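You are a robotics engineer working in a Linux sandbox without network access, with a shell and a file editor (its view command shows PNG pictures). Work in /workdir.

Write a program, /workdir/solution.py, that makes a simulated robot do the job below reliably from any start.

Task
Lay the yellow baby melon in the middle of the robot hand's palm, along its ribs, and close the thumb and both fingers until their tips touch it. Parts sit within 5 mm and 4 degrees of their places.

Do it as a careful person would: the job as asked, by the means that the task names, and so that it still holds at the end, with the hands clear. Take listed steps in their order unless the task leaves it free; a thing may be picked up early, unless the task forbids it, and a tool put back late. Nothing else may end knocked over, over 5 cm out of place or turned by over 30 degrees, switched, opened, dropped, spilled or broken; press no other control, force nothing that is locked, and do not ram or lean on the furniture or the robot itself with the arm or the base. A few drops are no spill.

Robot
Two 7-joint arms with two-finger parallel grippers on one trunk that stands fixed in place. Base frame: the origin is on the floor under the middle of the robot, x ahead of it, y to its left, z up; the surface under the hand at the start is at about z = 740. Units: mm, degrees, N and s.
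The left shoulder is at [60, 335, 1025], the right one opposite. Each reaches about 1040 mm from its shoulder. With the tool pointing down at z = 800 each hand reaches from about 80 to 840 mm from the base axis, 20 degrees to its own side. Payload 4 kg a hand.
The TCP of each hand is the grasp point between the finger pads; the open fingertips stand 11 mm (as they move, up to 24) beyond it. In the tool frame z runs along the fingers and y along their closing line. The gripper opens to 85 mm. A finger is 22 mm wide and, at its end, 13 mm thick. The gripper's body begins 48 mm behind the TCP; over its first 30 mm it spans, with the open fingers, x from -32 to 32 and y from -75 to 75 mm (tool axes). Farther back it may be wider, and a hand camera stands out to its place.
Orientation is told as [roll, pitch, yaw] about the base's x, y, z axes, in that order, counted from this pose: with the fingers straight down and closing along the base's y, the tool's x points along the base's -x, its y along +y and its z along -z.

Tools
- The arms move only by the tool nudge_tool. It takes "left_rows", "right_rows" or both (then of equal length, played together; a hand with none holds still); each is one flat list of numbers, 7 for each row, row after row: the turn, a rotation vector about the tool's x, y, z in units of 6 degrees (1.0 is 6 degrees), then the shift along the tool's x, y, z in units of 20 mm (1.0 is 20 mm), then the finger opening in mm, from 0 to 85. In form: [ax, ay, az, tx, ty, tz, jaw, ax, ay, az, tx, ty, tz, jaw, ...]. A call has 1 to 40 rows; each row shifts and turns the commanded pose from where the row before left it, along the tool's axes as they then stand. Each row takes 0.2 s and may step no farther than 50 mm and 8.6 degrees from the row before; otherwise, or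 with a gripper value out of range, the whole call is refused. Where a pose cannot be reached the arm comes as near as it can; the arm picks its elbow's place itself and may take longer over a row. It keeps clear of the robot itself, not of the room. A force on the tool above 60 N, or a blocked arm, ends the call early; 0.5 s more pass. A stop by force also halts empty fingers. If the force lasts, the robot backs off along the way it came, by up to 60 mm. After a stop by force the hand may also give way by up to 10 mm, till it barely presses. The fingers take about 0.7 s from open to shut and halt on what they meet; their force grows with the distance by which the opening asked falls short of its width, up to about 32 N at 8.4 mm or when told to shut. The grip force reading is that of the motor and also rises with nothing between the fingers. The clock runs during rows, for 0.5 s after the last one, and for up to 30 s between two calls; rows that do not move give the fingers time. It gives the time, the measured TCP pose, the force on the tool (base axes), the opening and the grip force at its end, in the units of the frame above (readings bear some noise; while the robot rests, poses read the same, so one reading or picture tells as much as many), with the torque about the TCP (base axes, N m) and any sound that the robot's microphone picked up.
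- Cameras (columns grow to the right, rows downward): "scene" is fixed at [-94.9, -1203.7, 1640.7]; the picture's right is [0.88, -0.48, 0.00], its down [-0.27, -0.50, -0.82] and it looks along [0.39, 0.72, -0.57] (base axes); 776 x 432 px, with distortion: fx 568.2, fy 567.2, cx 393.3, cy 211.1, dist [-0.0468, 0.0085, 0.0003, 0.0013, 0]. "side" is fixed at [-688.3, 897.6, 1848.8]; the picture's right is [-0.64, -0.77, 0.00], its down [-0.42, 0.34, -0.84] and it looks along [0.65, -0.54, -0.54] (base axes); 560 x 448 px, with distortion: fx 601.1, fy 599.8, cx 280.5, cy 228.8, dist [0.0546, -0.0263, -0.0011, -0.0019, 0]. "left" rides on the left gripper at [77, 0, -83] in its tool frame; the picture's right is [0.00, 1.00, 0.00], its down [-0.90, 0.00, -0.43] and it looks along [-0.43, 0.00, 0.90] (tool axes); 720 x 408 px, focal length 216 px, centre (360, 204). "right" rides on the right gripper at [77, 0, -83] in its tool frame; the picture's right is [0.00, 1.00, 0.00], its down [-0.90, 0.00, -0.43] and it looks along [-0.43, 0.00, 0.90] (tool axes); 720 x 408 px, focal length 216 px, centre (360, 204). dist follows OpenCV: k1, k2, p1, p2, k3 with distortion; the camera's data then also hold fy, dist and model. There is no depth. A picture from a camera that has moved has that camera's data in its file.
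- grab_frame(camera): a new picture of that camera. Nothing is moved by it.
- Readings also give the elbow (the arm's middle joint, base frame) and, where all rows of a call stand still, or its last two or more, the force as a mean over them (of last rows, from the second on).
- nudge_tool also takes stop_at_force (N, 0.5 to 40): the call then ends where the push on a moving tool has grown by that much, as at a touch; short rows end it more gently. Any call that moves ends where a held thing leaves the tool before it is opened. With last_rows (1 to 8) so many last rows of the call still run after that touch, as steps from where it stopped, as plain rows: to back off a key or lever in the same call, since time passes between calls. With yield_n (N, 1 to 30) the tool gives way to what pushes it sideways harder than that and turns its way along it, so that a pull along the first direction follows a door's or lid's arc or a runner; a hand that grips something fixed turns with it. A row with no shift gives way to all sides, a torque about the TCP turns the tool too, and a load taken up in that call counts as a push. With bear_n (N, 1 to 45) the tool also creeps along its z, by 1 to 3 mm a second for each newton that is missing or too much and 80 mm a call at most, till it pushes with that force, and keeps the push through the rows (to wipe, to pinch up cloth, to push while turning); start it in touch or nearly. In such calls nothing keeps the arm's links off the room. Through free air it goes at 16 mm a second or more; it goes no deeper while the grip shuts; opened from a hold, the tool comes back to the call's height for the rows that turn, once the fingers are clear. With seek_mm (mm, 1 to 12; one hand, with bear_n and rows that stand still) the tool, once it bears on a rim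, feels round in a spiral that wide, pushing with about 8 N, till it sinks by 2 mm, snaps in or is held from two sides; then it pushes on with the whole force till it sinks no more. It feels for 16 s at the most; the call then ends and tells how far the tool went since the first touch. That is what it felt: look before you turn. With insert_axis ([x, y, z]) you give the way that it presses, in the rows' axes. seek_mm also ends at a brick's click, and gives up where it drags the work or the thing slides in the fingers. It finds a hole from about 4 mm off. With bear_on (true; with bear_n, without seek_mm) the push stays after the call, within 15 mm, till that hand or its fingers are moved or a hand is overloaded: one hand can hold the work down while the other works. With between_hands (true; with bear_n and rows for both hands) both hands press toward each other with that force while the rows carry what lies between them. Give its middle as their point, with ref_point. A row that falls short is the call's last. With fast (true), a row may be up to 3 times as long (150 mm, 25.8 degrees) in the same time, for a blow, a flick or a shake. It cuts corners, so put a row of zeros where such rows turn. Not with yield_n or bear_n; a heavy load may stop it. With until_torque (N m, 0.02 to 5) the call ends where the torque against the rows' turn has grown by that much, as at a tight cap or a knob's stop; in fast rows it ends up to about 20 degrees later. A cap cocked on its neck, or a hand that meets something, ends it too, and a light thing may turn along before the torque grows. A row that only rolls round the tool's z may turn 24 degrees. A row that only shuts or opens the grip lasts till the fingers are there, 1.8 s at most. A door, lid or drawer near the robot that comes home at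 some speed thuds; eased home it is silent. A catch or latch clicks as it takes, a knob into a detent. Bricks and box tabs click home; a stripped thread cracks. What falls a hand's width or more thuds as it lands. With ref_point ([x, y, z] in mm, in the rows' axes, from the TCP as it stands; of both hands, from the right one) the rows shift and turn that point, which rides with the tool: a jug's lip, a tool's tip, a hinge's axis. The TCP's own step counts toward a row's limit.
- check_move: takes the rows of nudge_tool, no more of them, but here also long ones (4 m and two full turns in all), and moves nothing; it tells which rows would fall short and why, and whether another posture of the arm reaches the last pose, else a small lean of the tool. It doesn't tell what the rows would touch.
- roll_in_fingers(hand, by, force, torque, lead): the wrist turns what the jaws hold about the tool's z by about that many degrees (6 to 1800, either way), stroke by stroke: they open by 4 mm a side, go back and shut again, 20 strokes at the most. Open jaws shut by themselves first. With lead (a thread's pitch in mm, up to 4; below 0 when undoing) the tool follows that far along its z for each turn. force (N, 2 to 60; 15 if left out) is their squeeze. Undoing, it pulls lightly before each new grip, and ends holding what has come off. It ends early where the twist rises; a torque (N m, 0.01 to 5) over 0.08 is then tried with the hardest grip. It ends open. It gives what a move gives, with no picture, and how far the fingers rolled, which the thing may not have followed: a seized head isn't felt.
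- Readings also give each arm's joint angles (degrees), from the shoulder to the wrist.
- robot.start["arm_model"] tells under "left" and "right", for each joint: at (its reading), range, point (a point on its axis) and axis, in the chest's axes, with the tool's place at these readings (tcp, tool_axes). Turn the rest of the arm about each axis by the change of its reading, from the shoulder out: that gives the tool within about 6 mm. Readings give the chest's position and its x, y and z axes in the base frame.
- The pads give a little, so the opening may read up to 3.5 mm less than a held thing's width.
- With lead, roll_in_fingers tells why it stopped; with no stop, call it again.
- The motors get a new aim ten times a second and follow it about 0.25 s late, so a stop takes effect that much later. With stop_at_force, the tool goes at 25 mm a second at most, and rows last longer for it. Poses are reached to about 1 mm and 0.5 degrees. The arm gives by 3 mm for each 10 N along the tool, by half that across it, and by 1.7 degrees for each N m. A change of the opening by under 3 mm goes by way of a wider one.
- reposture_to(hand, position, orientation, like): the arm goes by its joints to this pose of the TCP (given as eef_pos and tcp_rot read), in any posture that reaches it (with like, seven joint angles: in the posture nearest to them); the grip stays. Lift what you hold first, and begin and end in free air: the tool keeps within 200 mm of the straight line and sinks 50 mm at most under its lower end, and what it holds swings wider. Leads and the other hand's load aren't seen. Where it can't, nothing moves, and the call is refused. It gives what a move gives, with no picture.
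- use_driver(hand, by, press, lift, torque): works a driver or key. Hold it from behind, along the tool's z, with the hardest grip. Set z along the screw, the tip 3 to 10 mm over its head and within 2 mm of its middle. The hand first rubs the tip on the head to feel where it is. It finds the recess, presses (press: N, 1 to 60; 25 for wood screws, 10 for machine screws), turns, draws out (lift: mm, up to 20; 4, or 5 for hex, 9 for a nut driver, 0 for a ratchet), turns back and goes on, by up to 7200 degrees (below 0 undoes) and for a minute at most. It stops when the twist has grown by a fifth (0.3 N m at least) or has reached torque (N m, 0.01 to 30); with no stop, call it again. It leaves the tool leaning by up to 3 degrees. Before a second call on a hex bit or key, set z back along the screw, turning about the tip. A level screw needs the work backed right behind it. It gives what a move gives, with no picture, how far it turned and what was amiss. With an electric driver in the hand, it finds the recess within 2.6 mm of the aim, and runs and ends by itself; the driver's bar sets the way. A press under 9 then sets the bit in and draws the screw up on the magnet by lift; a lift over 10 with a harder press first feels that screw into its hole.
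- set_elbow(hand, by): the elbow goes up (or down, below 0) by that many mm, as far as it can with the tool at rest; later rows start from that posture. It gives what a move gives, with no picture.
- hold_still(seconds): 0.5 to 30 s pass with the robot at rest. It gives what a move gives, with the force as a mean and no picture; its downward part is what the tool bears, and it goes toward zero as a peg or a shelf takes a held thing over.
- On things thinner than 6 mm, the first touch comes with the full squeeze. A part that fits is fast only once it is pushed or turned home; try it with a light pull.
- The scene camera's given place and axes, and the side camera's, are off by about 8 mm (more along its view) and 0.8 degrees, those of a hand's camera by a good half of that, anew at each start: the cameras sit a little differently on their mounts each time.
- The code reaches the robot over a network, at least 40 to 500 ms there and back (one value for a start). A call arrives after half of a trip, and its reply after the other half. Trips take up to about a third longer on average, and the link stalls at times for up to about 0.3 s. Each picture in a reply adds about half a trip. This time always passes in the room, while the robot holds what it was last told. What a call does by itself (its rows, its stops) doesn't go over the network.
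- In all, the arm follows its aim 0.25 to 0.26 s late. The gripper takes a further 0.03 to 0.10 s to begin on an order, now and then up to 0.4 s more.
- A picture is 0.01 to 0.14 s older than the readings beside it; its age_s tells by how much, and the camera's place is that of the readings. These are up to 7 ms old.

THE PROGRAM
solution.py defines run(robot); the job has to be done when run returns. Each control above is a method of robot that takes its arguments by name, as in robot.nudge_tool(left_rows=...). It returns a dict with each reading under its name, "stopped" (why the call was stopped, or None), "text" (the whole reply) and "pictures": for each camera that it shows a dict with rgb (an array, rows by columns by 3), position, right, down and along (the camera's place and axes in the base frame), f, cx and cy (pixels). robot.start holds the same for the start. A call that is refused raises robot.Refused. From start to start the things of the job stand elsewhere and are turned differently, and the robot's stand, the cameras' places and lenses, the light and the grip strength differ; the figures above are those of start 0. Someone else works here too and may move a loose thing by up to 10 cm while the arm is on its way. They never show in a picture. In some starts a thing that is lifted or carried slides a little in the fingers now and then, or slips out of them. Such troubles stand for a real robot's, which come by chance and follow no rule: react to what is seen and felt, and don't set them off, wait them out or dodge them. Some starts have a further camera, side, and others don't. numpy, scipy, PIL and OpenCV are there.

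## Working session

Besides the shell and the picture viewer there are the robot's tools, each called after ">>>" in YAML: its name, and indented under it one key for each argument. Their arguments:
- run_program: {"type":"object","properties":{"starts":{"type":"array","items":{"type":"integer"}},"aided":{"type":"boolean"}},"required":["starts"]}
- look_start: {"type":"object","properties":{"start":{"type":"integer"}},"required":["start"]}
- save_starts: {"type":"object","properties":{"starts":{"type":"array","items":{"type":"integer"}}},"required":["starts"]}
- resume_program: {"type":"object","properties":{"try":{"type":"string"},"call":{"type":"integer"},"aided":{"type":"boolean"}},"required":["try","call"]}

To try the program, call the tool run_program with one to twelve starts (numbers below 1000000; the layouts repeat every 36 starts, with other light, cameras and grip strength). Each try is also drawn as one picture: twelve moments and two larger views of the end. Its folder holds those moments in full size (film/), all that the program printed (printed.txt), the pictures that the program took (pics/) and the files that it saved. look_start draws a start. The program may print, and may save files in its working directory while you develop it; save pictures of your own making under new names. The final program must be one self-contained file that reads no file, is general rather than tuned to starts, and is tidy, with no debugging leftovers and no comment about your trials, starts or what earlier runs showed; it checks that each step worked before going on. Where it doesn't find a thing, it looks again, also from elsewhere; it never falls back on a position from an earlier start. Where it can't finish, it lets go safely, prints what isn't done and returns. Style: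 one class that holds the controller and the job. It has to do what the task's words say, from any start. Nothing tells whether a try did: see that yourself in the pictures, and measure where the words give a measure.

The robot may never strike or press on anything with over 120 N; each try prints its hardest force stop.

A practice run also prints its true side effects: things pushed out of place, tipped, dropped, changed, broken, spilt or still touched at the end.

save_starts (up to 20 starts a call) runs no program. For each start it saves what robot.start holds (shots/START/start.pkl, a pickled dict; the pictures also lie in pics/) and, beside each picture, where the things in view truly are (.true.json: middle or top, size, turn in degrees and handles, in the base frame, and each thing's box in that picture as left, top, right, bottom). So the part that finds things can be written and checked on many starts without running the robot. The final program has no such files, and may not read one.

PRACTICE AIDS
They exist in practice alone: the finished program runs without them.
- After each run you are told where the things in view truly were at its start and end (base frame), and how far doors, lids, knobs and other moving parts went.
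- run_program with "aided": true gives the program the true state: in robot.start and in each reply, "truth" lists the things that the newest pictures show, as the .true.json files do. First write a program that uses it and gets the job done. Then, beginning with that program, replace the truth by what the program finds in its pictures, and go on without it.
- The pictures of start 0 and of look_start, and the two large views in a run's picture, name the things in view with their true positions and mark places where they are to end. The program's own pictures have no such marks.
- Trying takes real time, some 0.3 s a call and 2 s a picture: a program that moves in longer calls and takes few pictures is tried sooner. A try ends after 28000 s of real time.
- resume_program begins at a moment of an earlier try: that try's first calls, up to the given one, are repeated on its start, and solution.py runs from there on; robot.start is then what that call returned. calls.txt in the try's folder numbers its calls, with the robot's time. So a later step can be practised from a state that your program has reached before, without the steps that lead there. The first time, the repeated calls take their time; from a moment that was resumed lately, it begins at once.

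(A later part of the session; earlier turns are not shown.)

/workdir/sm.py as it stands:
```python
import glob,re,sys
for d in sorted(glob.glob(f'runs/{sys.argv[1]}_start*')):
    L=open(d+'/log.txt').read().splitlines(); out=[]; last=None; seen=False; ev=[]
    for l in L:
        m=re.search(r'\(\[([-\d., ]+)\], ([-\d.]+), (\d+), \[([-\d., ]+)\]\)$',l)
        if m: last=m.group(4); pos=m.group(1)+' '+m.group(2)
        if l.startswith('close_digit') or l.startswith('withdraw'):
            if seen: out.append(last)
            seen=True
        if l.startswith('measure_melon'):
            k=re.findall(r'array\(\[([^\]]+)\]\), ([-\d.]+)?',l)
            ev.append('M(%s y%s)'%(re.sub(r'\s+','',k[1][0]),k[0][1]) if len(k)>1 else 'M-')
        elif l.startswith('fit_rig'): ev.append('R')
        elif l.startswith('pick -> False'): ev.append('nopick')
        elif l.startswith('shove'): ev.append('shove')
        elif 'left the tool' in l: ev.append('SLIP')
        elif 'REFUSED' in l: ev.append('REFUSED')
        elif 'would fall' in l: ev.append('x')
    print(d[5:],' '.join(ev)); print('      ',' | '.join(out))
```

```bash
cd /workdir && cp main.py solution.py && python sm.py 029 | grep -v '^ *$'; grep -n -A12 "^lay$" runs/029_start27/log.txt | cut -c1-280 | head -40;  grep -n -A22 "^lay$" runs/029_start26/log.txt | cut -c1-280 | head -40
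```

```text
029_start18 R R R R R M(-83.3,154.6,25.6 y-94.5) nopick M(-111.5,63.6,25.3 y-162.0) M(-287.2,41.7,24.9 y59.2) M(-2.7,-1.,109.7 y1.3)
029_start19 R R R R R M(-38.4,138.5,25.7 y177.8) x x M(-237.4,39.6,25.5 y-170.8) M(0.6,0.4,109.9 y-0.0)
029_start26 R R R R R M(-88.9,294.3,25.3 y-14.1) M(3.8,-0.2,108.8 y-0.4) M(-0.9,0.4,108.7 y0.3)
029_start27 R R R R R M(-110.7,263.,25.4 y83.7) SLIP M(-27.5,259.,30.2 y79.0) M(-0.2,0.3,109.8 y1.0)
029_start5 R R R R R M(-95.4,200.6,25. y-130.9) M(-237.2,40.8,25.7 y9.7) M(2.5,-1.4,110.1 y0.6)
029_start9 R R R R R M(86.8,218.2,25.5 y-136.4) nopick M(74.3,143.4,25.1 y-106.9) M- M(-337.1,41.5,24.8 y-159.6) M(3.,-0.2,109.6 y0.2) M(0.2,-1.5,109.6 y0.2)
51:lay
52-     check every row is in reach
53-     42 t 92.7 r 40 [363.3, 138.8, 819.8] [0.0, 0.6, -112.5] F [-0.8, -0.1, 1.3] o 0.1 j [37, 52, -37, 80, 34, 59, -14] e 1289 stopped in row 14 (right hand): the held thing left the tool  ([342.0, 139.0, 772.0], -102.0, 111, [-0.0, -0.0, -0.0])
54-lay -> None
55-     43 t 97.3 r 20 [362.5, 138.5, 931.1] [0.1, 0.7, -112.5] F [0.1, 0.4, 0.8] o 0.1 j [37, 44, -40, 72, 28, 73, -9] e 1328   ([342.0, 139.0, 772.0], -101.0, 111, [-0.0, -0.0, -0.0])
56-     44 t 99.5 r 4 [362.5, 138.6, 931.1] [0.1, 0.7, -112.5] F [-0.3, 1.1, 0.5] o 85.4 j [37, 44, -40, 72, 28, 73, -9] e 1328   ([342.0, 139.0, 772.0], -101.0, 111, [-0.0, -0.0, -0.0])
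57-     check every row is in reach
58-     46 t 102.5 r 12 [323.2, 134.1, 910.3] [11.6, -11.3, -38.5] F [-0.1, -0.8, 0.1] o 85.4 j [39, 42, -51, 90, 53, 66, 37] e 1337   ([342.0, 139.0, 772.0], -101.0, 111, [-0.0, -0.0, -0.0])
59-     pic 11 ([342.0, 139.0, 772.0], -101.0, 111, [-0.0, -0.0, -0.0])
60-     check every row is in reach
61-     49 t 106.0 r 14 [329.3, 87.8, 903.2] [-0.1, 23.8, -122.8] F [0.0, 0.3, -0.3] o 85.4 j [31, 26, -36, 114, 41, 25, -37] e 1401   ([342.0, 139.0, 772.0], -101.0, 111, [-0.0, -0.0, -0.0])
62-     pic 12 ([342.0, 139.0, 772.0], -101.0, 111, [-0.0, -0.0, -0.0])
63-     check every row is in reach
--
79:lay
80-     check every row is in reach
81-     63 t 131.6 r 26 [480.0, -68.2, 875.3] [-0.2, 0.2, -179.7] F [-0.8, 0.2, -1.0] o 53.4 j [15, 38, -28, 91, 20, 56, -48] e 1360   ([479.0, -68.0, 869.0], -180.0, 113, [-0.0, -0.0, -0.0])
82-     64 t 133.6 r 7 [371.5, -121.6, 872.5] [0.0, 0.0, -179.7] F [-1.2, -0.1, -1.3] o 53.4 j [11, 26, -30, 114, 18, 45, -52] e 1406   ([371.0, -122.0, 867.0], -180.0, 113, [-0.0, -0.0, -0.0])
83-     65 t 134.3 r 1 [371.7, -118.6, 873.6] [0.1, -0.1, -179.7] F [-0.1, 0.1, -1.6] o 53.4 j [12, 26, -30, 113, 18, 45, -52] e 1404   ([371.0, -119.0, 868.0], -180.0, 113, [-0.0, -0.0, -0.0])
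84-     66 t 135.1 r 1 [369.8, -120.6, 872.3] [0.1, -0.1, -179.7] F [0.3, 0.5, -1.0] o 53.4 j [12, 26, -30, 114, 18, 45, -52] e 1404   ([369.0, -121.0, 867.0], -180.0, 113, [-0.0, -0.0, -0.0])
85-     67 t 139.1 r 27 [371.9, -119.7, 856.3] [0.1, -0.1, -179.7] F [-0.3, 0.1, -0.2] o 53.4 j [13, 28, -29, 115, 20, 42, -53] e 1399 stopped in row 17 (right hand): the force on the tool change  ([371.0, -120.0, 851.0], -180.0, 113, [-0.0, -0.0, -0.0])
86-     68 t 140.6 r 4 [371.9, -119.7, 856.3] [0.1, -0.1, -179.7] F [0.7, 0.8, -0.1] o 72.3 j [13, 28, -29, 115, 20, 42, -53] e 1399   ([370.0, -120.0, 851.0], -180.0, 114, [-0.0, -0.0, -0.0])
87-     69 t 143.2 r 10 [371.6, -121.3, 947.3] [0.0, 0.1, 179.8] F [0.2, 0.2, -0.5] o 72.3 j [8, 19, -33, 107, 12, 57, -46] e 1421   ([370.0, -120.0, 851.0], -180.0, 114, [-0.0, -0.0, -0.0])
88-lay -> [ 369.4 -119.6  852.4]
89-     70 t 144.7 r 4 [371.6, -121.3, 947.2] [0.0, 0.1, 179.8] F [0.7, -0.1, -0.7] o 85.3 j [8, 19, -33, 107, 12, 57, -46] e 1421   ([370.0, -120.0, 851.0], -180.0, 114, [-0.0, -0.0, -0.0])
90-     check every row is in reach
91-     72 t 147.4 r 10 [366.8, -159.2, 996.1] [-11.5, -11.4, 131.6] F [0.5, 0.7, -0.8] o 85.3 j [-7, 6, -25, 113, -15, 56, -59] e 1442   ([370.0, -120.0, 851.0], -180.0, 114, [-0.0, -0.0, -0.0])
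51:lay
52-     check every row is in reach
53-     42 t 91.9 r 29 [527.4, -119.1, 875.3] [-0.1, 0.0, 180.0] F [-0.2, 0.5, -1.4] o 53.2 j [9, 40, -26, 87, 19, 58, -40] e 1349   ([528.0, -119.0, 872.0], 0.0, 7, [-0.0, -0.0, -0.0])
54-     43 t 93.7 r 6 [420.2, -170.1, 874.4] [-0.2, 0.1, 179.9] F [0.0, 0.5, -1.4] o 53.2 j [3, 28, -28, 110, 18, 46, -41] e 1400   ([421.0, -170.0, 871.0], 0.0, 7, [-0.0, -0.0, -0.0])
55-     44 t 94.5 r 1 [419.4, -169.0, 874.9] [0.3, -0.2, -179.5] F [0.7, -0.5, -0.3] o 53.2 j [4, 28, -28, 110, 18, 47, -41] e 1399   ([420.0, -169.0, 871.0], 1.0, 6, [-0.0, -0.0, -0.0])
56-     45 t 95.4 r 2 [418.2, -170.3, 871.8] [-0.1, -0.1, 179.9] F [0.4, -0.1, -1.0] o 53.2 j [3, 28, -28, 111, 18, 46, -41] e 1399   ([418.0, -170.0, 868.0], 0.0, 6, [-0.0, -0.0, -0.0])
57-     46 t 100.0 r 26 [419.1, -170.0, 854.8] [-0.2, 0.0, 179.9] F [0.2, -0.2, -0.7] o 53.2 j [4, 29, -27, 112, 19, 43, -42] e 1394 stopped in row 20 (right hand): the force on the tool change  ([420.0, -170.0, 851.0], 0.0, 6, [-0.0, -0.0, -0.0])
58-     47 t 101.7 r 4 [419.1, -170.0, 854.9] [-0.2, 0.0, 179.9] F [-0.4, 0.5, 0.1] o 72.7 j [4, 29, -27, 112, 19, 43, -42] e 1394   ([423.0, -170.0, 851.0], 0.0, 1, [-0.0, -0.0, -0.0])
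59-     48 t 104.3 r 10 [419.3, -170.4, 944.9] [0.2, -0.1, 179.9] F [0.7, -1.0, 0.5] o 72.7 j [1, 21, -30, 104, 12, 58, -36] e 1418   ([423.0, -170.0, 851.0], 0.0, 1, [-0.0, -0.0, -0.0])
60-lay -> [ 419.5 -169.8  851.7]
61-     49 t 105.8 r 4 [419.2, -170.3, 944.8] [0.2, -0.2, 179.9] F [0.6, 0.3, 0.8] o 85.0 j [1, 21, -30, 104, 12, 58, -36] e 1418   ([423.0, -170.0, 851.0], 0.0, 1, [-0.0, -0.0, -0.0])
62-     check every row is in reach
63-     51 t 108.5 r 10 [409.3, -208.8, 996.0] [-11.4, -11.1, 120.8] F [-0.6, 0.2, -1.2] o 85.0 j [-12, 8, -21, 111, -14, 56, -62] e 1441   ([423.0, -170.0, 851.0], 0.0, 1, [-0.0, -0.0, -0.0])
64-     pic 11 ([423.0, -170.0, 851.0], 0.0, 1, [-0.0, -0.0, -0.0])
65-     check every row is in reach
66-     54 t 112.0 r 14 [362.6, -194.6, 988.8] [-0.3, 24.2, -155.9] F [1.0, 0.3, 0.3] o 85.0 j [-5, -8, -24, 130, -10, 34, 12] e 1440   ([423.0, -170.0, 851.0], 0.0, 1, [-0.0, -0.0, -0.0])
67-     pic 12 ([423.0, -170.0, 851.0], 0.0, 1, [-0.0, -0.0, -0.0])
68-     check every row is in reach
69-     57 t 115.5 r 14 [383.0, -151.8, 995.8] [11.1, -11.4, -71.6] F [-0.4, 1.1, -0.1] o 85.0 j [5, 10, -41, 110, 26, 60, 51] e 1438   ([423.0, -170.0, 851.0], 0.0, 1, [-0.0, -0.0, -0.0])
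70-     pic 13 ([423.0, -170.0, 851.0], 0.0, 1, [-0.0, -0.0, -0.0])
71-fit_melon -> (array([ 423.3, -170. ,  849.4]), -0.4, 0.0)
72-measure_melon -> (True, (array([ 423.3, -170. ,  849.4]), -0.4, 0.0), array([  3.8,  -0.2, 108.8]), [0.0, 0.0, 0.0])
73-     59 t 119.3 r 4 [382.9, -151.8, 995.8] [11.1, -11.4, -71.7] F [-0.4, 0.3, 0.1] o 72.6 j [5, 10, -41, 110, 26, 60, 51] e 1438   ([423.0, -170.0, 851.0], 0.0, 1, [-0.0, -0.0, -0.0])
--
84:lay
85-     check every row is in reach
86-     68 t 133.1 r 8 [419.8, -169.3, 878.0] [0.3, -0.4, 180.0] F [0.6, -0.3, -1.6] o 53.7 j [11, 26, -18, 110, 11, 47, -35] e 1406   ([419.0, -169.0, 876.0], 1.0, 2, [-0.0, -0.0, -0.0])
87-     69 t 134.1 r 2 [419.2, -170.5, 872.4] [-0.1, -0.1, 180.0] F [-0.5, 0.3, -2.2] o 53.7 j [10, 26, -18, 111, 11, 45, -34] e 1404   ([419.0, -171.0, 871.0], 1.0, 2, [-0.0, -0.0, -0.0])
88-     70 t 135.1 r 2 [419.0, -169.3, 869.7] [-0.1, -0.1, 180.0] F [0.1, 0.6, -1.2] o 53.7 j [11, 26, -18, 111, 11, 44, -35] e 1405   ([419.0, -170.0, 868.0], 1.0, 2, [-0.0, -0.0, -0.0])
89-     71 t 139.6 r 26 [418.8, -169.3, 852.1] [-0.1, -0.1, 180.0] F [0.6, 0.3, -0.8] o 53.7 j [11, 28, -17, 112, 12, 41, -36] e 1395 stopped in row 20 (right hand): the force on the tool change  ([418.0, -169.0, 851.0], 1.0, 2, [-0.0, -0.0, -0.0])
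90-     72 t 141.3 r 4 [418.8, -169.3, 852.1] [-0.1, -0.1, 180.0] F [0.7, -0.1, 0.0] o 72.9 j [11, 28, -17, 112, 12, 41, -36] e 1395   ([418.0, -170.0, 851.0], 1.0, 1, [-0.0, -0.0, -0.0])
91-     73 t 143.7 r 9 [419.5, -170.0, 942.4] [-0.2, -0.1, 179.9] F [0.6, -0.4, 0.3] o 72.9 j [9, 20, -19, 105, 7, 57, -31] e 1421   ([418.0, -170.0, 851.0], 1.0, 1, [-0.0, -0.0, -0.0])
92-lay -> [ 419.5 -169.8  851.7]
93-     74 t 145.2 r 4 [419.5, -169.9, 942.7] [-0.2, -0.1, 180.0] F [0.5, 0.4, 0.5] o 85.1 j [9, 20, -19, 105, 7, 57, -31] e 1421   ([418.0, -170.0, 851.0], 1.0, 1, [-0.0, -0.0, -0.0])
94-     check every row is in reach
95-     76 t 147.9 r 10 [408.3, -208.6, 996.5] [-11.1, -11.2, 120.3] F [0.0, 0.0, 1.0] o 85.1 j [-1, 7, -9, 111, -16, 57, -60] e 1443   ([418.0, -170.0, 851.0], 1.0, 1, [-0.0, -0.0, -0.0])
96-     pic 16 ([418.0, -170.0, 851.0], 1.0, 1, [-0.0, -0.0, -0.0])
97-     check every row is in reach
98-     79 t 151.4 r 14 [364.1, -195.4, 988.6] [0.0, 23.9, -155.4] F [-0.5, 1.0, 0.8] o 85.1 j [6, -8, -15, 130, -6, 34, 8] e 1445   ([418.0, -170.0, 851.0], 1.0, 1, [-0.0, -0.0, -0.0])
99-     pic 17 ([418.0, -170.0, 851.0], 1.0, 1, [-0.0, -0.0, -0.0])
```

View /workdir/runs/029_start19/film.png

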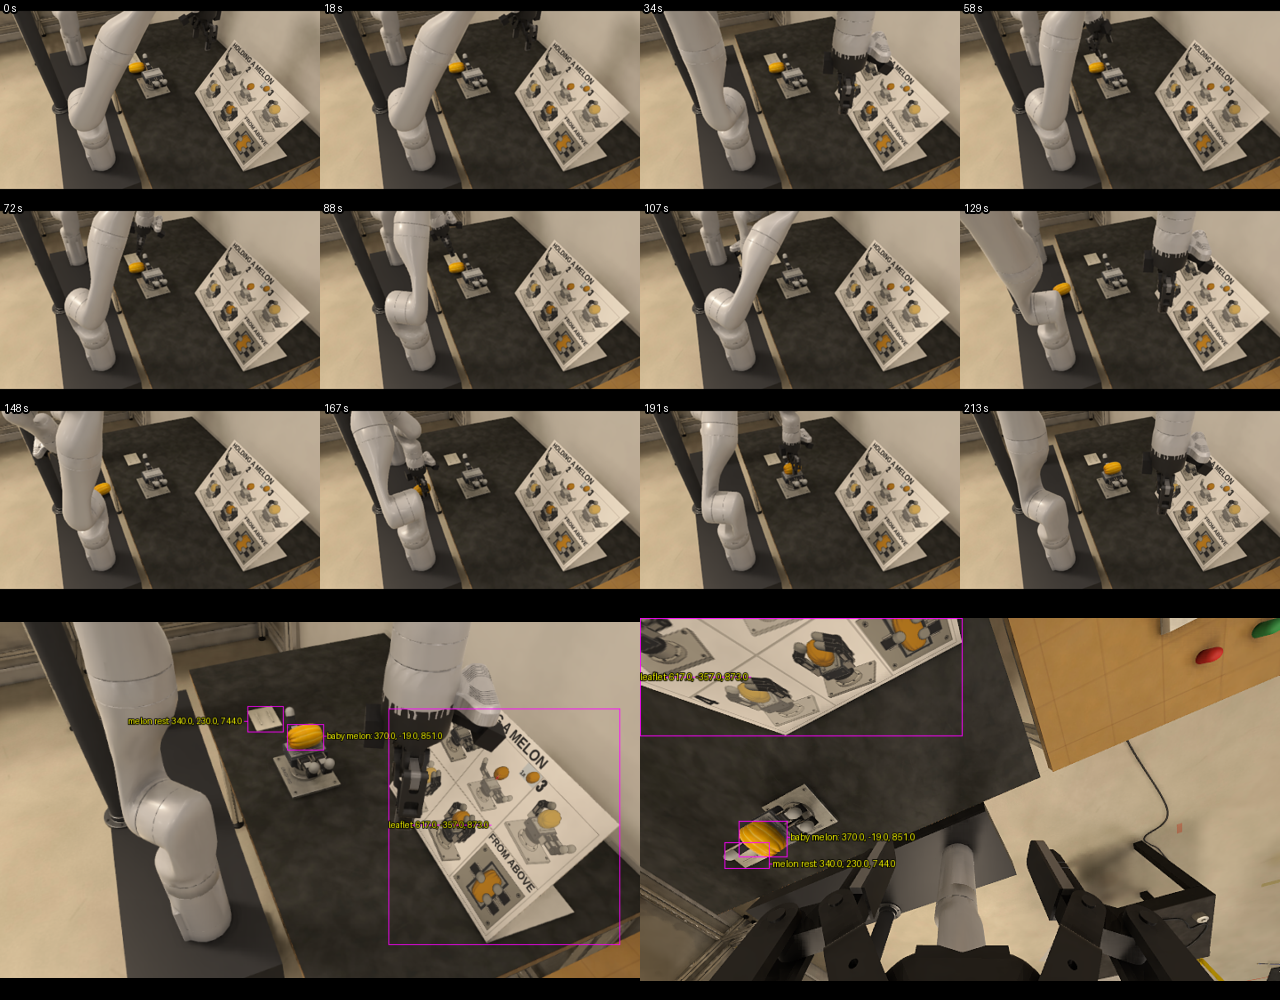

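```bash
cd /workdir && cp main.py solution.py && md5sum solution.py main_v7.py && sed -n 220,275p main.py && sed -n 688,704p main.py && sed -n 804,875p main.py
```

```text
65789d472f4a7b615a44dc206f16c3c6  solution.py
65789d472f4a7b615a44dc206f16c3c6  main_v7.py
        rows = self.rows(hand, start, self.steps(start, samples, 500, 60))
        reply = self.robot.check_move(**{f"{hand}_rows": [float(number) for row in rows for number in row]})
        return "would fall short" not in reply["text"]

    def route(self, hand, start, goal, height):
        """A way to the goal that crosses no lower than `height` and turns the wrist within its range."""
        ends = [np.r_[position[:2], max(position[2], TABLE + height)] for position, _ in (start, goal)]
        ups = [-start[1][:, 2], -goal[1][:, 2]]
        model = self.joints[hand]
        sense = -np.sign(np.dot(model["axis"][6], model["tool_axes"][2]))
        first, last = self.heading(start[1]), self.heading(goal[1])
        swing = (self.wrist_twist(hand, goal) - sense * self.state[f"{hand}_joint angles"][6]
                 + self.bearing(hand, self.wrist(goal)) - self.bearing(hand, self.wrist(start)))
        last += 360 * round((first + swing - last) / 360)
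        shares = np.linspace(0, 1, 2 + int(abs(last - first) / 45))
        return [(ends[0] + k * (ends[1] - ends[0]),
                 self.attitude(first + k * (last - first), ups[0] + k * (ups[1] - ups[0]))) for k in shares] + [goal]

    def low_route(self, hand, start, goal):
        """A way to the goal, bent so that a held thing stays low and far from the table's edge."""
        balls = self.tool_balls(hand)
        straight, rotations = map(np.array, zip(start, *self.steps(start, self.route(hand, start, goal, 0), 18, 7)))
        straight[:, 2] = TABLE
        bulge = np.sin(np.linspace(0, np.pi, len(straight)))[:, None] * np.cross(UP, goal[0] - start[0])

        def risk(points):
            fall = sum(self.rooms(zip(points + z * UP, rotations), balls) < TRAVEL_ROOM for z in range(20, 250, 40))
            lengths = norm(np.gradient(points, axis=0), axis=1)
            return np.sum(fall ** 2 * lengths / np.maximum(points[:, 0] - NEAR_EDGE + 100, 50))

        first, *line = zip(min((straight + bend * bulge for bend in np.linspace(-0.9, 0.9, 13)), key=risk), rotations)
        line = self.steps(first, line, 20, 8)
        heights = [self.from_above(pose, balls)[0][2] for pose in line]
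        heights = minimum_filter1d(maximum_filter1d([start[0][2], *heights, goal[0][2]], 9), 7)[1:-1]
        return [(np.r_[position[:2], z], rotation) for (position, rotation), z in zip(line, heights)] + [goal]

    def travel(self, hand, ways, lead=()):
        """Go by `lead` to the beginning of the first way that is free and within reach, and return that way."""
        balls = self.tool_balls(hand)
        start = lead[-1] if lead else self.pose(hand)
        room = min(TRAVEL_ROOM, self.clearance([start], balls, True) - 1)
        for way in ways:
            if not self.comfortable(hand, way):
                continue
            paths = [self.route(hand, start, way[0], height) for height in (0, 200, 240, 330)]
            if self.grip is not None:
                paths.insert(0, self.low_route(hand, start, way[0]))
            path = next((path for path in paths if self.clearance([start] + path, balls, True) > room), None)
            if path and self.reachable(hand, [*lead, *path, *way[1:]]):
                if self.move(hand, [*lead, *path], step=35 if self.grip is None else 20):
                    return way
                if self.state["stopped"]:
                    return None
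                start, lead = self.pose(hand), ()
        return None

        return [(self.to_world(self.rig, SEAT) - rotation @ centre, rotation) for rotation in rotations]

    def entries(self, start, goals):
        """Ways that rise beside the robot hand, on its side away from the table's edge, and come in over the pad."""
        balls = self.tool_balls(self.hand)
        outwards = [self.direction(self.rig[3] + end + swing) for end in (0, 180) for swing in (0, 25, -25, 45, -45)]
        offsets = [reach * outward for reach in (120, 105) for outward in outwards if outward[0] > 0]
        offsets.sort(key=lambda offset: norm(self.rig[:3] + offset - start[0]) - 4 * offset[0])
        for offset, (position, rotation) in product(offsets, goals):
            way = [(position + HOVER * UP + offset, rotation), (position + HOVER * UP, rotation)]
            if self.comfortable(self.hand, way) and self.clearance(way, balls) > 10:
                track = np.array([point for point, _ in self.low_route(self.hand, start, way[0])]) - way[1][0]
                if track[:, 2].max() < 25 and norm(track, axis=1).min() > 95:
                    yield way + [(position, rotation)]

    def table_poses(self):
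        """The nearest poses that put the held melon on the table with room all round it."""
    def pick(self, way):
        """Go down the way and grip the melon; False if it has moved or is not in the fingers."""
        hand = self.hand
        if not (self.move(hand, way[:2], step=8, stop_at_force=8) and self.still_there()
                and self.move(hand, way[1:], step=5, stop_at_force=4) and self.still_there()):
            print("Something stopped the gripper." if self.state["stopped"] else "The melon is not where it was.")
            self.blocked += bool(self.state["stopped"]) and not self.in_palm()
            self.back_out(hand, way)
            return False
        centre, axis = self.melon
        position, rotation = self.pose(hand)
        self.set_jaw(hand, SHUT)
        if not self.holding():
            print("The grip missed the melon.")
            self.set_jaw(hand, READY)
            self.back_out(hand, way)
            return False
        centre, axis = rotation.T @ (centre - position) * [1, 0, 1], rotation.T @ axis * [1, 0, 1]
        self.grip = {"melon": (centre, axis / norm(axis)), "way": way}
        self.melon, self.blocked = None, 0
        return True

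    def set_down(self, pose):
        """Lower the held melon toward the pose till it rests, open the fingers and draw back along them."""
        hand = self.hand
        position, rotation = pose
        if self.move(hand, [(position + HOVER * UP, rotation)], step=5, stop_at_force=5):
            self.move(hand, [(position + (HOVER - 2) * UP, rotation)], step=2)
        heights = []
        while self.holding() and len(heights) < 4:
            self.move(hand, [(position - 10 * UP, rotation)], step=1, stop_at_force=3)
            heights.append(self.pose(hand)[0][2] - position[2])
            if heights[-1] < 3 or (len(heights) > 1 and heights[-2] - heights[-1] < 1.5):
                break
        self.grip = None
        self.set_jaw(hand, READY)
        self.move(hand, [(self.pose(hand)[0] - 90 * rotation[:, 2], rotation)], step=10)

    def lay(self):
        """Lay the melon in the palm or, where this grip cannot, in the open for a better one; return its place."""
        hand, balls = self.hand, self.tool_balls(self.hand)
        position, rotation = self.pose(hand)
        centre, axis = self.grip["melon"]
        goals, lift = self.palm_poses(centre, axis), self.way_out(hand, self.grip["way"])
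        if norm(self.to_local(self.rig, position + rotation @ centre)[:2]) < 45:
            goals.sort(key=lambda pose: norm(pose[1] - rotation))
            entries = []
        else:
            goals.sort(key=lambda pose: abs(self.wrist_twist(hand, pose)) - 500 * pose[1][0, 2])
            entries = self.entries(lift[-1], goals)
        descents = ([self.from_above(goal, balls, HOVER), goal] for goal in goals + self.table_poses())
        way = self.travel(hand, chain(entries, descents), lift)
        if way is not None and len(way) > 2 and self.holding():
            self.move(hand, way[1:2], step=20)
        if not self.holding():
            return None
        if way is None:
            raise RuntimeError("there is no free way to the palm")
        self.set_down(way[-1])
        return way[-1][0] + way[-1][1] @ centre

    def after_slip(self):
        """Raise the empty hand while the melon comes to rest; return where to look for it first."""
        print("The melon slipped out of the fingers.")
        self.grip = None
        position, rotation = self.pose(self.hand)
        self.move(self.hand, [(np.r_[position[:2], max(position[2], TABLE + 190)], rotation)], step=10, still=8)
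        return np.r_[position[:2], TABLE + MELON_RADIUS]

    def seat_melon(self):
        """Pick and lay the melon till it is seen to lie right."""
        self.find_melon(self.first_views)
```

>>> run_program:
  starts: [216,217,218,219,220,221,222,223,224,225,226,227]

```text
start 216: the program ran to its end; ended at 337 s after 161 calls; force stops 0; side effects: none; picture: runs/030_start216/film.png
truly, at the start (base frame, mm): baby melon middle [455.0, 258.0, 767.0], turned -44.0 degrees; robot back finger middle [387.0, -200.0, 826.0], turned to -0.0 degrees (shut 0.0, open 96.0); robot front finger middle [352.0, -200.0, 826.0], turned to -0.0 degrees (shut 0.0, open 96.0); robot thumb middle [370.0, -40.0, 826.0], turned to -0.0 degrees (shut 0.0, open 96.0); melon rest middle [340.0, 130.0, 744.0], turned -90.0 degrees
truly, at the end (base frame, mm): baby melon middle [370.0, -121.0, 851.0], turned 0.0 degrees; robot front finger middle [352.0, -162.0, 851.0], turned to 80.2 degrees (shut 0.0, open 96.0); robot back finger middle [387.0, -162.0, 851.0], turned to 80.3 degrees (shut 0.0, open 96.0); leaflet middle [673.0, -474.0, 873.0], turned -91.0 degrees
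truly, parts that move: robot back finger turns from 0 (shut) to 96 (open) degrees: -0 at the start, -0 to 80.6 on the way, 80.3 at the end; robot front finger turns from 0 (shut) to 96 (open) degrees: -0 at the start, -0 to 80.3 on the way, 80.2 at the end; robot thumb turns from 0 (shut) to 96 (open) degrees: -0 at the start, -0 to 81.3 on the way, 80.7 at the end
The melon does not lie right in the palm yet.
The melon lies in the palm, and the thumb and both fingers touch it.

start 217: the program ran to its end; ended at 333 s after 159 calls; force stops 0; side effects: none; picture: runs/030_start217/film.png
truly, at the start (base frame, mm): baby melon middle [485.0, 103.0, 767.0], turned -32.0 degrees; robot back finger middle [387.0, -150.0, 826.0], turned to -0.0 degrees (shut 0.0, open 96.0); robot front finger middle [352.0, -150.0, 826.0], turned to -0.0 degrees (shut 0.0, open 96.0); melon rest middle [340.0, 180.0, 744.0], turned -90.0 degrees; robot thumb middle [370.0, 10.0, 826.0], turned to -0.0 degrees (shut 0.0, open 96.0); leaflet middle [723.0, -355.0, 873.0], turned -89.0 degrees
truly, at the end (base frame, mm): baby melon middle [368.0, -71.0, 851.0], turned 0.0 degrees; robot front finger middle [352.0, -112.0, 851.0], turned to 79.9 degrees (shut 0.0, open 96.0); robot back finger middle [387.0, -111.0, 851.0], turned to 80.6 degrees (shut 0.0, open 96.0)
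truly, parts that move: robot back finger turns from 0 (shut) to 96 (open) degrees: -0 at the start, -0 to 80.7 on the way, 80.6 at the end; robot front finger turns from 0 (shut) to 96 (open) degrees: -0 at the start, -0 to 80 on the way, 79.9 at the end; robot thumb turns from 0 (shut) to 96 (open) degrees: -0 at the start, -0 to 81.7 on the way, 81.4 at the end
The melon slipped out of the fingers.
The melon lies in the palm, and the thumb and both fingers touch it.

start 218: the program ran to its end; ended at 283 s after 138 calls; force stops 0; side effects: none; picture: runs/030_start218/film.png
truly, at the start (base frame, mm): baby melon middle [251.0, 56.0, 767.0], turned -112.0 degrees; robot back finger middle [388.0, -200.0, 826.0], turned to -0.0 degrees (shut 0.0, open 96.0); robot front finger middle [353.0, -200.0, 826.0], turned to -0.0 degrees (shut 0.0, open 96.0); leaflet middle [701.0, -375.0, 873.0], turned -100.0 degrees; robot thumb middle [370.0, -40.0, 826.0], turned to -0.0 degrees (shut 0.0, open 96.0); melon rest middle [340.0, 130.0, 744.0], turned -90.0 degrees
truly, at the end (base frame, mm): baby melon middle [372.0, -121.0, 851.0], turned -180.0 degrees; robot front finger middle [353.0, -161.0, 851.0], turned to 80.8 degrees (shut 0.0, open 96.0); robot back finger middle [388.0, -162.0, 851.0], turned to 80.1 degrees (shut 0.0, open 96.0)
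truly, parts that move: robot back finger turns from 0 (shut) to 96 (open) degrees: -0 at the start, -0 to 80.2 on the way, 80.1 at the end; robot front finger turns from 0 (shut) to 96 (open) degrees: -0 at the start, -0 to 80.9 on the way, 80.8 at the end; robot thumb turns from 0 (shut) to 96 (open) degrees: -0 at the start, -0 to 81.8 on the way, 81.2 at the end
The melon lies in the palm, and the thumb and both fingers touch it.

start 219: the program ran to its end; ended at 283 s after 136 calls; force stops 0; side effects: none; picture: runs/030_start219/film.png
truly, at the start (base frame, mm): baby melon middle [439.0, 185.0, 767.0], turned 69.0 degrees; robot back finger middle [387.0, -200.0, 826.0], turned to -0.0 degrees (shut 0.0, open 96.0); robot front finger middle [352.0, -200.0, 826.0], turned to -0.0 degrees (shut 0.0, open 96.0); robot thumb middle [370.0, -40.0, 826.0], turned to -0.0 degrees (shut 0.0, open 96.0); melon rest middle [340.0, 130.0, 744.0], turned -90.0 degrees; leaflet middle [650.0, -273.0, 873.0], turned -70.0 degrees
truly, at the end (base frame, mm): baby melon middle [371.0, -121.0, 851.0], turned 0.0 degrees; robot front finger middle [352.0, -161.0, 851.0], turned to 80.6 degrees (shut 0.0, open 96.0); robot back finger middle [387.0, -162.0, 851.0], turned to 80.1 degrees (shut 0.0, open 96.0)
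truly, parts that move: robot back finger turns from 0 (shut) to 96 (open) degrees: -0 at the start, -0 to 80.2 on the way, 80.1 at the end; robot front finger turns from 0 (shut) to 96 (open) degrees: -0 at the start, -0 to 80.7 on the way, 80.6 at the end; robot thumb turns from 0 (shut) to 96 (open) degrees: -0 at the start, -0 to 81.6 on the way, 81.3 at the end
The melon lies in the palm, and the thumb and both fingers touch it.

start 220: the program ran to its end; ended at 282 s after 134 calls; force stops 0; side effects: none; picture: runs/030_start220/film.png
truly, at the start (base frame, mm): baby melon middle [246.0, 12.0, 767.0], turned 83.0 degrees; robot back finger middle [388.0, -250.0, 826.0], turned to -0.0 degrees (shut 0.0, open 96.0); leaflet middle [681.0, -427.0, 873.0], turned -103.0 degrees; robot front finger middle [353.0, -250.0, 826.0], turned to -0.0 degrees (shut 0.0, open 96.0); robot thumb middle [370.0, -90.0, 826.0], turned to -0.0 degrees (shut 0.0, open 96.0); melon rest middle [340.0, 80.0, 744.0], turned -90.0 degrees
truly, at the end (base frame, mm): baby melon middle [369.0, -169.0, 851.0], turned 0.0 degrees; robot front finger middle [353.0, -211.0, 851.0], turned to 81.0 degrees (shut 0.0, open 96.0); robot back finger middle [388.0, -211.0, 851.0], turned to 81.5 degrees (shut 0.0, open 96.0); robot thumb middle [370.0, -128.0, 851.0], turned to 80.4 degrees (shut 0.0, open 96.0); leaflet middle [681.0, -427.0, 873.0], turned -103.0 degrees
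truly, parts that move: robot back finger turns from 0 (shut) to 96 (open) degrees: -0 at the start, -0 to 81.7 on the way, 81.5 at the end; robot front finger turns from 0 (shut) to 96 (open) degrees: -0 at the start, -0 to 81.1 on the way, 81 at the end; robot thumb turns from 0 (shut) to 96 (open) degrees: -0 at the start, -0 to 80.4 on the way, 80.4 at the end
The melon lies in the palm, and the thumb and both fingers touch it.

start 221: the program ran to its end; ended at 318 s after 161 calls; force stops 0; side effects: none; picture: runs/030_start221/film.png
truly, at the start (base frame, mm): baby melon middle [274.0, 31.0, 767.0], turned -131.0 degrees; robot thumb middle [370.0, -90.0, 826.0], turned to -0.0 degrees (shut 0.0, open 96.0); robot back finger middle [388.0, -250.0, 826.0], turned to -0.0 degrees (shut 0.0, open 96.0); robot front finger middle [353.0, -250.0, 826.0], turned to -0.0 degrees (shut 0.0, open 96.0); melon rest middle [340.0, 80.0, 744.0], turned -90.0 degrees
truly, at the end (base frame, mm): baby melon middle [371.0, -171.0, 851.0], turned 1.0 degrees; robot front finger middle [353.0, -212.0, 851.0], turned to 80.0 degrees (shut 0.0, open 96.0); robot back finger middle [388.0, -212.0, 851.0], turned to 80.1 degrees (shut 0.0, open 96.0); robot thumb middle [370.0, -129.0, 851.0], turned to 81.8 degrees (shut 0.0, open 96.0)
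truly, parts that move: robot thumb turns from 0 (shut) to 96 (open) degrees: -0 at the start, -0 to 82 on the way, 81.8 at the end; robot back finger turns from 0 (shut) to 96 (open) degrees: -0 at the start, -0 to 80.4 on the way, 80.1 at the end; robot front finger turns from 0 (shut) to 96 (open) degrees: -0 at the start, -0 to 80.1 on the way, 80 at the end
The melon does not lie right in the palm yet.
The melon lies in the palm, and the thumb and both fingers touch it.

start 222: the program ran to its end; ended at 306 s after 154 calls; force stops 0; side effects: none; picture: runs/030_start222/film.png
truly, at the start (base frame, mm): baby melon middle [390.0, -74.0, 767.0], turned 74.0 degrees; robot thumb middle [470.0, -140.0, 826.0], turned to -0.0 degrees (shut 0.0, open 96.0); melon rest middle [440.0, 30.0, 744.0], turned -90.0 degrees; robot front finger middle [452.0, -300.0, 826.0], turned to -0.0 degrees (shut 0.0, open 96.0); robot back finger middle [487.0, -300.0, 826.0], turned to -0.0 degrees (shut 0.0, open 96.0); leaflet middle [726.0, -384.0, 873.0], turned -75.0 degrees
truly, at the end (base frame, mm): baby melon middle [470.0, -220.0, 851.0], turned 0.0 degrees; robot front finger middle [452.0, -261.0, 851.0], turned to 80.8 degrees (shut 0.0, open 96.0); robot back finger middle [487.0, -261.0, 851.0], turned to 80.9 degrees (shut 0.0, open 96.0); robot thumb middle [470.0, -179.0, 851.0], turned to 80.7 degrees (shut 0.0, open 96.0)
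truly, parts that move: robot thumb turns from 0 (shut) to 96 (open) degrees: -0 at the start, -0 to 80.9 on the way, 80.7 at the end; robot front finger turns from 0 (shut) to 96 (open) degrees: -0 at the start, -0 to 80.9 on the way, 80.8 at the end; robot back finger turns from 0 (shut) to 96 (open) degrees: -0 at the start, -0 to 81 on the way, 80.9 at the end
The melon slipped out of the fingers.
The melon lies in the palm, and the thumb and both fingers touch it.

start 223: the program ran to its end; ended at 378 s after 172 calls; force stops 0; side effects: none; picture: runs/030_start223/film.png
truly, at the start (base frame, mm): baby melon middle [251.0, 206.0, 767.0], turned 78.0 degrees; robot back finger middle [387.0, -150.0, 826.0], turned to -0.0 degrees (shut 0.0, open 96.0); robot front finger middle [352.0, -150.0, 826.0], turned to -0.0 degrees (shut 0.0, open 96.0); robot thumb middle [370.0, 10.0, 826.0], turned to -0.0 degrees (shut 0.0, open 96.0); leaflet middle [647.0, -315.0, 873.0], turned -88.0 degrees; melon rest middle [340.0, 180.0, 744.0], turned -90.0 degrees
truly, at the end (base frame, mm): baby melon middle [368.0, -70.0, 851.0], turned 0.0 degrees; leaflet middle [647.0, -315.0, 873.0], turned -88.0 degrees; robot front finger middle [352.0, -111.0, 851.0], turned to 80.5 degrees (shut 0.0, open 96.0); robot back finger middle [387.0, -111.0, 851.0], turned to 81.2 degrees (shut 0.0, open 96.0)
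truly, parts that move: robot back finger turns from 0 (shut) to 96 (open) degrees: -0 at the start, -0 to 81.6 on the way, 81.2 at the end; robot front finger turns from 0 (shut) to 96 (open) degrees: -0 at the start, -0 to 80.7 on the way, 80.5 at the end; robot thumb turns from 0 (shut) to 96 (open) degrees: -0 at the start, -0 to 81.4 on the way, 80.8 at the end
The melon is not where it was.
The melon lies in the palm, and the thumb and both fingers touch it.

start 224: the program ran to its end; ended at 334 s after 169 calls; force stops 0; side effects: none; picture: runs/030_start224/film.png
truly, at the start (base frame, mm): baby melon middle [369.0, -43.0, 767.0], turned 118.0 degrees; robot front finger middle [452.0, -300.0, 826.0], turned to -0.0 degrees (shut 0.0, open 96.0); robot back finger middle [487.0, -300.0, 826.0], turned to -0.0 degrees (shut 0.0, open 96.0); robot thumb middle [470.0, -140.0, 826.0], turned to -0.0 degrees (shut 0.0, open 96.0); melon rest middle [440.0, 30.0, 744.0], turned -90.0 degrees
truly, at the end (base frame, mm): baby melon middle [468.0, -220.0, 851.0], turned 0.0 degrees; robot front finger middle [452.0, -262.0, 851.0], turned to 80.3 degrees (shut 0.0, open 96.0); robot back finger middle [487.0, -261.0, 851.0], turned to 81.0 degrees (shut 0.0, open 96.0); robot thumb middle [470.0, -179.0, 851.0], turned to 81.0 degrees (shut 0.0, open 96.0)
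truly, parts that move: robot front finger turns from 0 (shut) to 96 (open) degrees: -0 at the start, -0 to 80.4 on the way, 80.3 at the end; robot back finger turns from 0 (shut) to 96 (open) degrees: -0 at the start, -0 to 81.2 on the way, 81 at the end; robot thumb turns from 0 (shut) to 96 (open) degrees: -0 at the start, -0 to 81.3 on the way, 81 at the end
The melon does not lie right in the palm yet.
The melon lies in the palm, and the thumb and both fingers touch it.

start 225: the program ran to its end; ended at 293 s after 139 calls; force stops 0; side effects: none; picture: runs/030_start225/film.png
truly, at the start (base frame, mm): baby melon middle [556.0, 148.0, 767.0], turned 44.0 degrees; robot front finger middle [452.0, -150.0, 826.0], turned to -0.0 degrees (shut 0.0, open 96.0); robot back finger middle [487.0, -150.0, 826.0], turned to -0.0 degrees (shut 0.0, open 96.0); robot thumb middle [470.0, 10.0, 826.0], turned to -0.0 degrees (shut 0.0, open 96.0); melon rest middle [440.0, 180.0, 744.0], turned -90.0 degrees
truly, at the end (base frame, mm): baby melon middle [469.0, -70.0, 851.0], turned 1.0 degrees
truly, parts that move: robot front finger turns from 0 (shut) to 96 (open) degrees: -0 at the start, -0 to 80.7 on the way, 80.6 at the end; robot back finger turns from 0 (shut) to 96 (open) degrees: -0 at the start, -0 to 81.8 on the way, 81.5 at the end; robot thumb turns from 0 (shut) to 96 (open) degrees: -0 at the start, -0 to 80.7 on the way, 80.6 at the end
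The melon lies in the palm, and the thumb and both fingers touch it.

start 226: the program ran to its end; ended at 284 s after 139 calls; force stops 0; side effects: none; picture: runs/030_start226/film.png
truly, at the start (base frame, mm): baby melon middle [584.0, 88.0, 767.0], turned -9.0 degrees; robot back finger middle [487.0, -150.0, 826.0], turned to -0.0 degrees (shut 0.0, open 96.0); robot front finger middle [452.0, -150.0, 826.0], turned to -0.0 degrees (shut 0.0, open 96.0); robot thumb middle [470.0, 10.0, 826.0], turned to -0.0 degrees (shut 0.0, open 96.0); melon rest middle [440.0, 180.0, 744.0], turned -90.0 degrees; leaflet middle [776.0, -337.0, 873.0], turned -97.0 degrees
truly, at the end (base frame, mm): baby melon middle [470.0, -70.0, 851.0], turned 0.0 degrees
truly, parts that move: robot back finger turns from 0 (shut) to 96 (open) degrees: -0 at the start, -0 to 81.1 on the way, 81 at the end; robot front finger turns from 0 (shut) to 96 (open) degrees: -0 at the start, -0 to 80.9 on the way, 80.8 at the end; robot thumb turns from 0 (shut) to 96 (open) degrees: -0 at the start, -0 to 81 on the way, 80.7 at the end
The melon lies in the palm, and the thumb and both fingers touch it.

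start 227: the program ran to its end; ended at 309 s after 140 calls; force stops 0; side effects: none; picture: runs/030_start227/film.png
truly, at the start (base frame, mm): baby melon middle [514.0, 126.0, 767.0], turned 65.0 degrees; robot back finger middle [437.0, -150.0, 826.0], turned to -0.0 degrees (shut 0.0, open 96.0); robot front finger middle [402.0, -150.0, 826.0], turned to -0.0 degrees (shut 0.0, open 96.0); robot thumb middle [420.0, 10.0, 826.0], turned to -0.0 degrees (shut 0.0, open 96.0); melon rest middle [390.0, 180.0, 744.0], turned -90.0 degrees; leaflet middle [770.0, -334.0, 873.0], turned -104.0 degrees
truly, at the end (base frame, mm): baby melon middle [420.0, -70.0, 851.0], turned 1.0 degrees; robot front finger middle [402.0, -111.0, 851.0], turned to 80.6 degrees (shut 0.0, open 96.0)
truly, parts that move: robot back finger turns from 0 (shut) to 96 (open) degrees: -0 at the start, -0 to 81.1 on the way, 81 at the end; robot front finger turns from 0 (shut) to 96 (open) degrees: -0 at the start, -0 to 80.7 on the way, 80.6 at the end; robot thumb turns from 0 (shut) to 96 (open) degrees: -0 at the start, -0 to 81.6 on the way, 80.8 at the end
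The melon lies in the palm, and the thumb and both fingers touch it.
```

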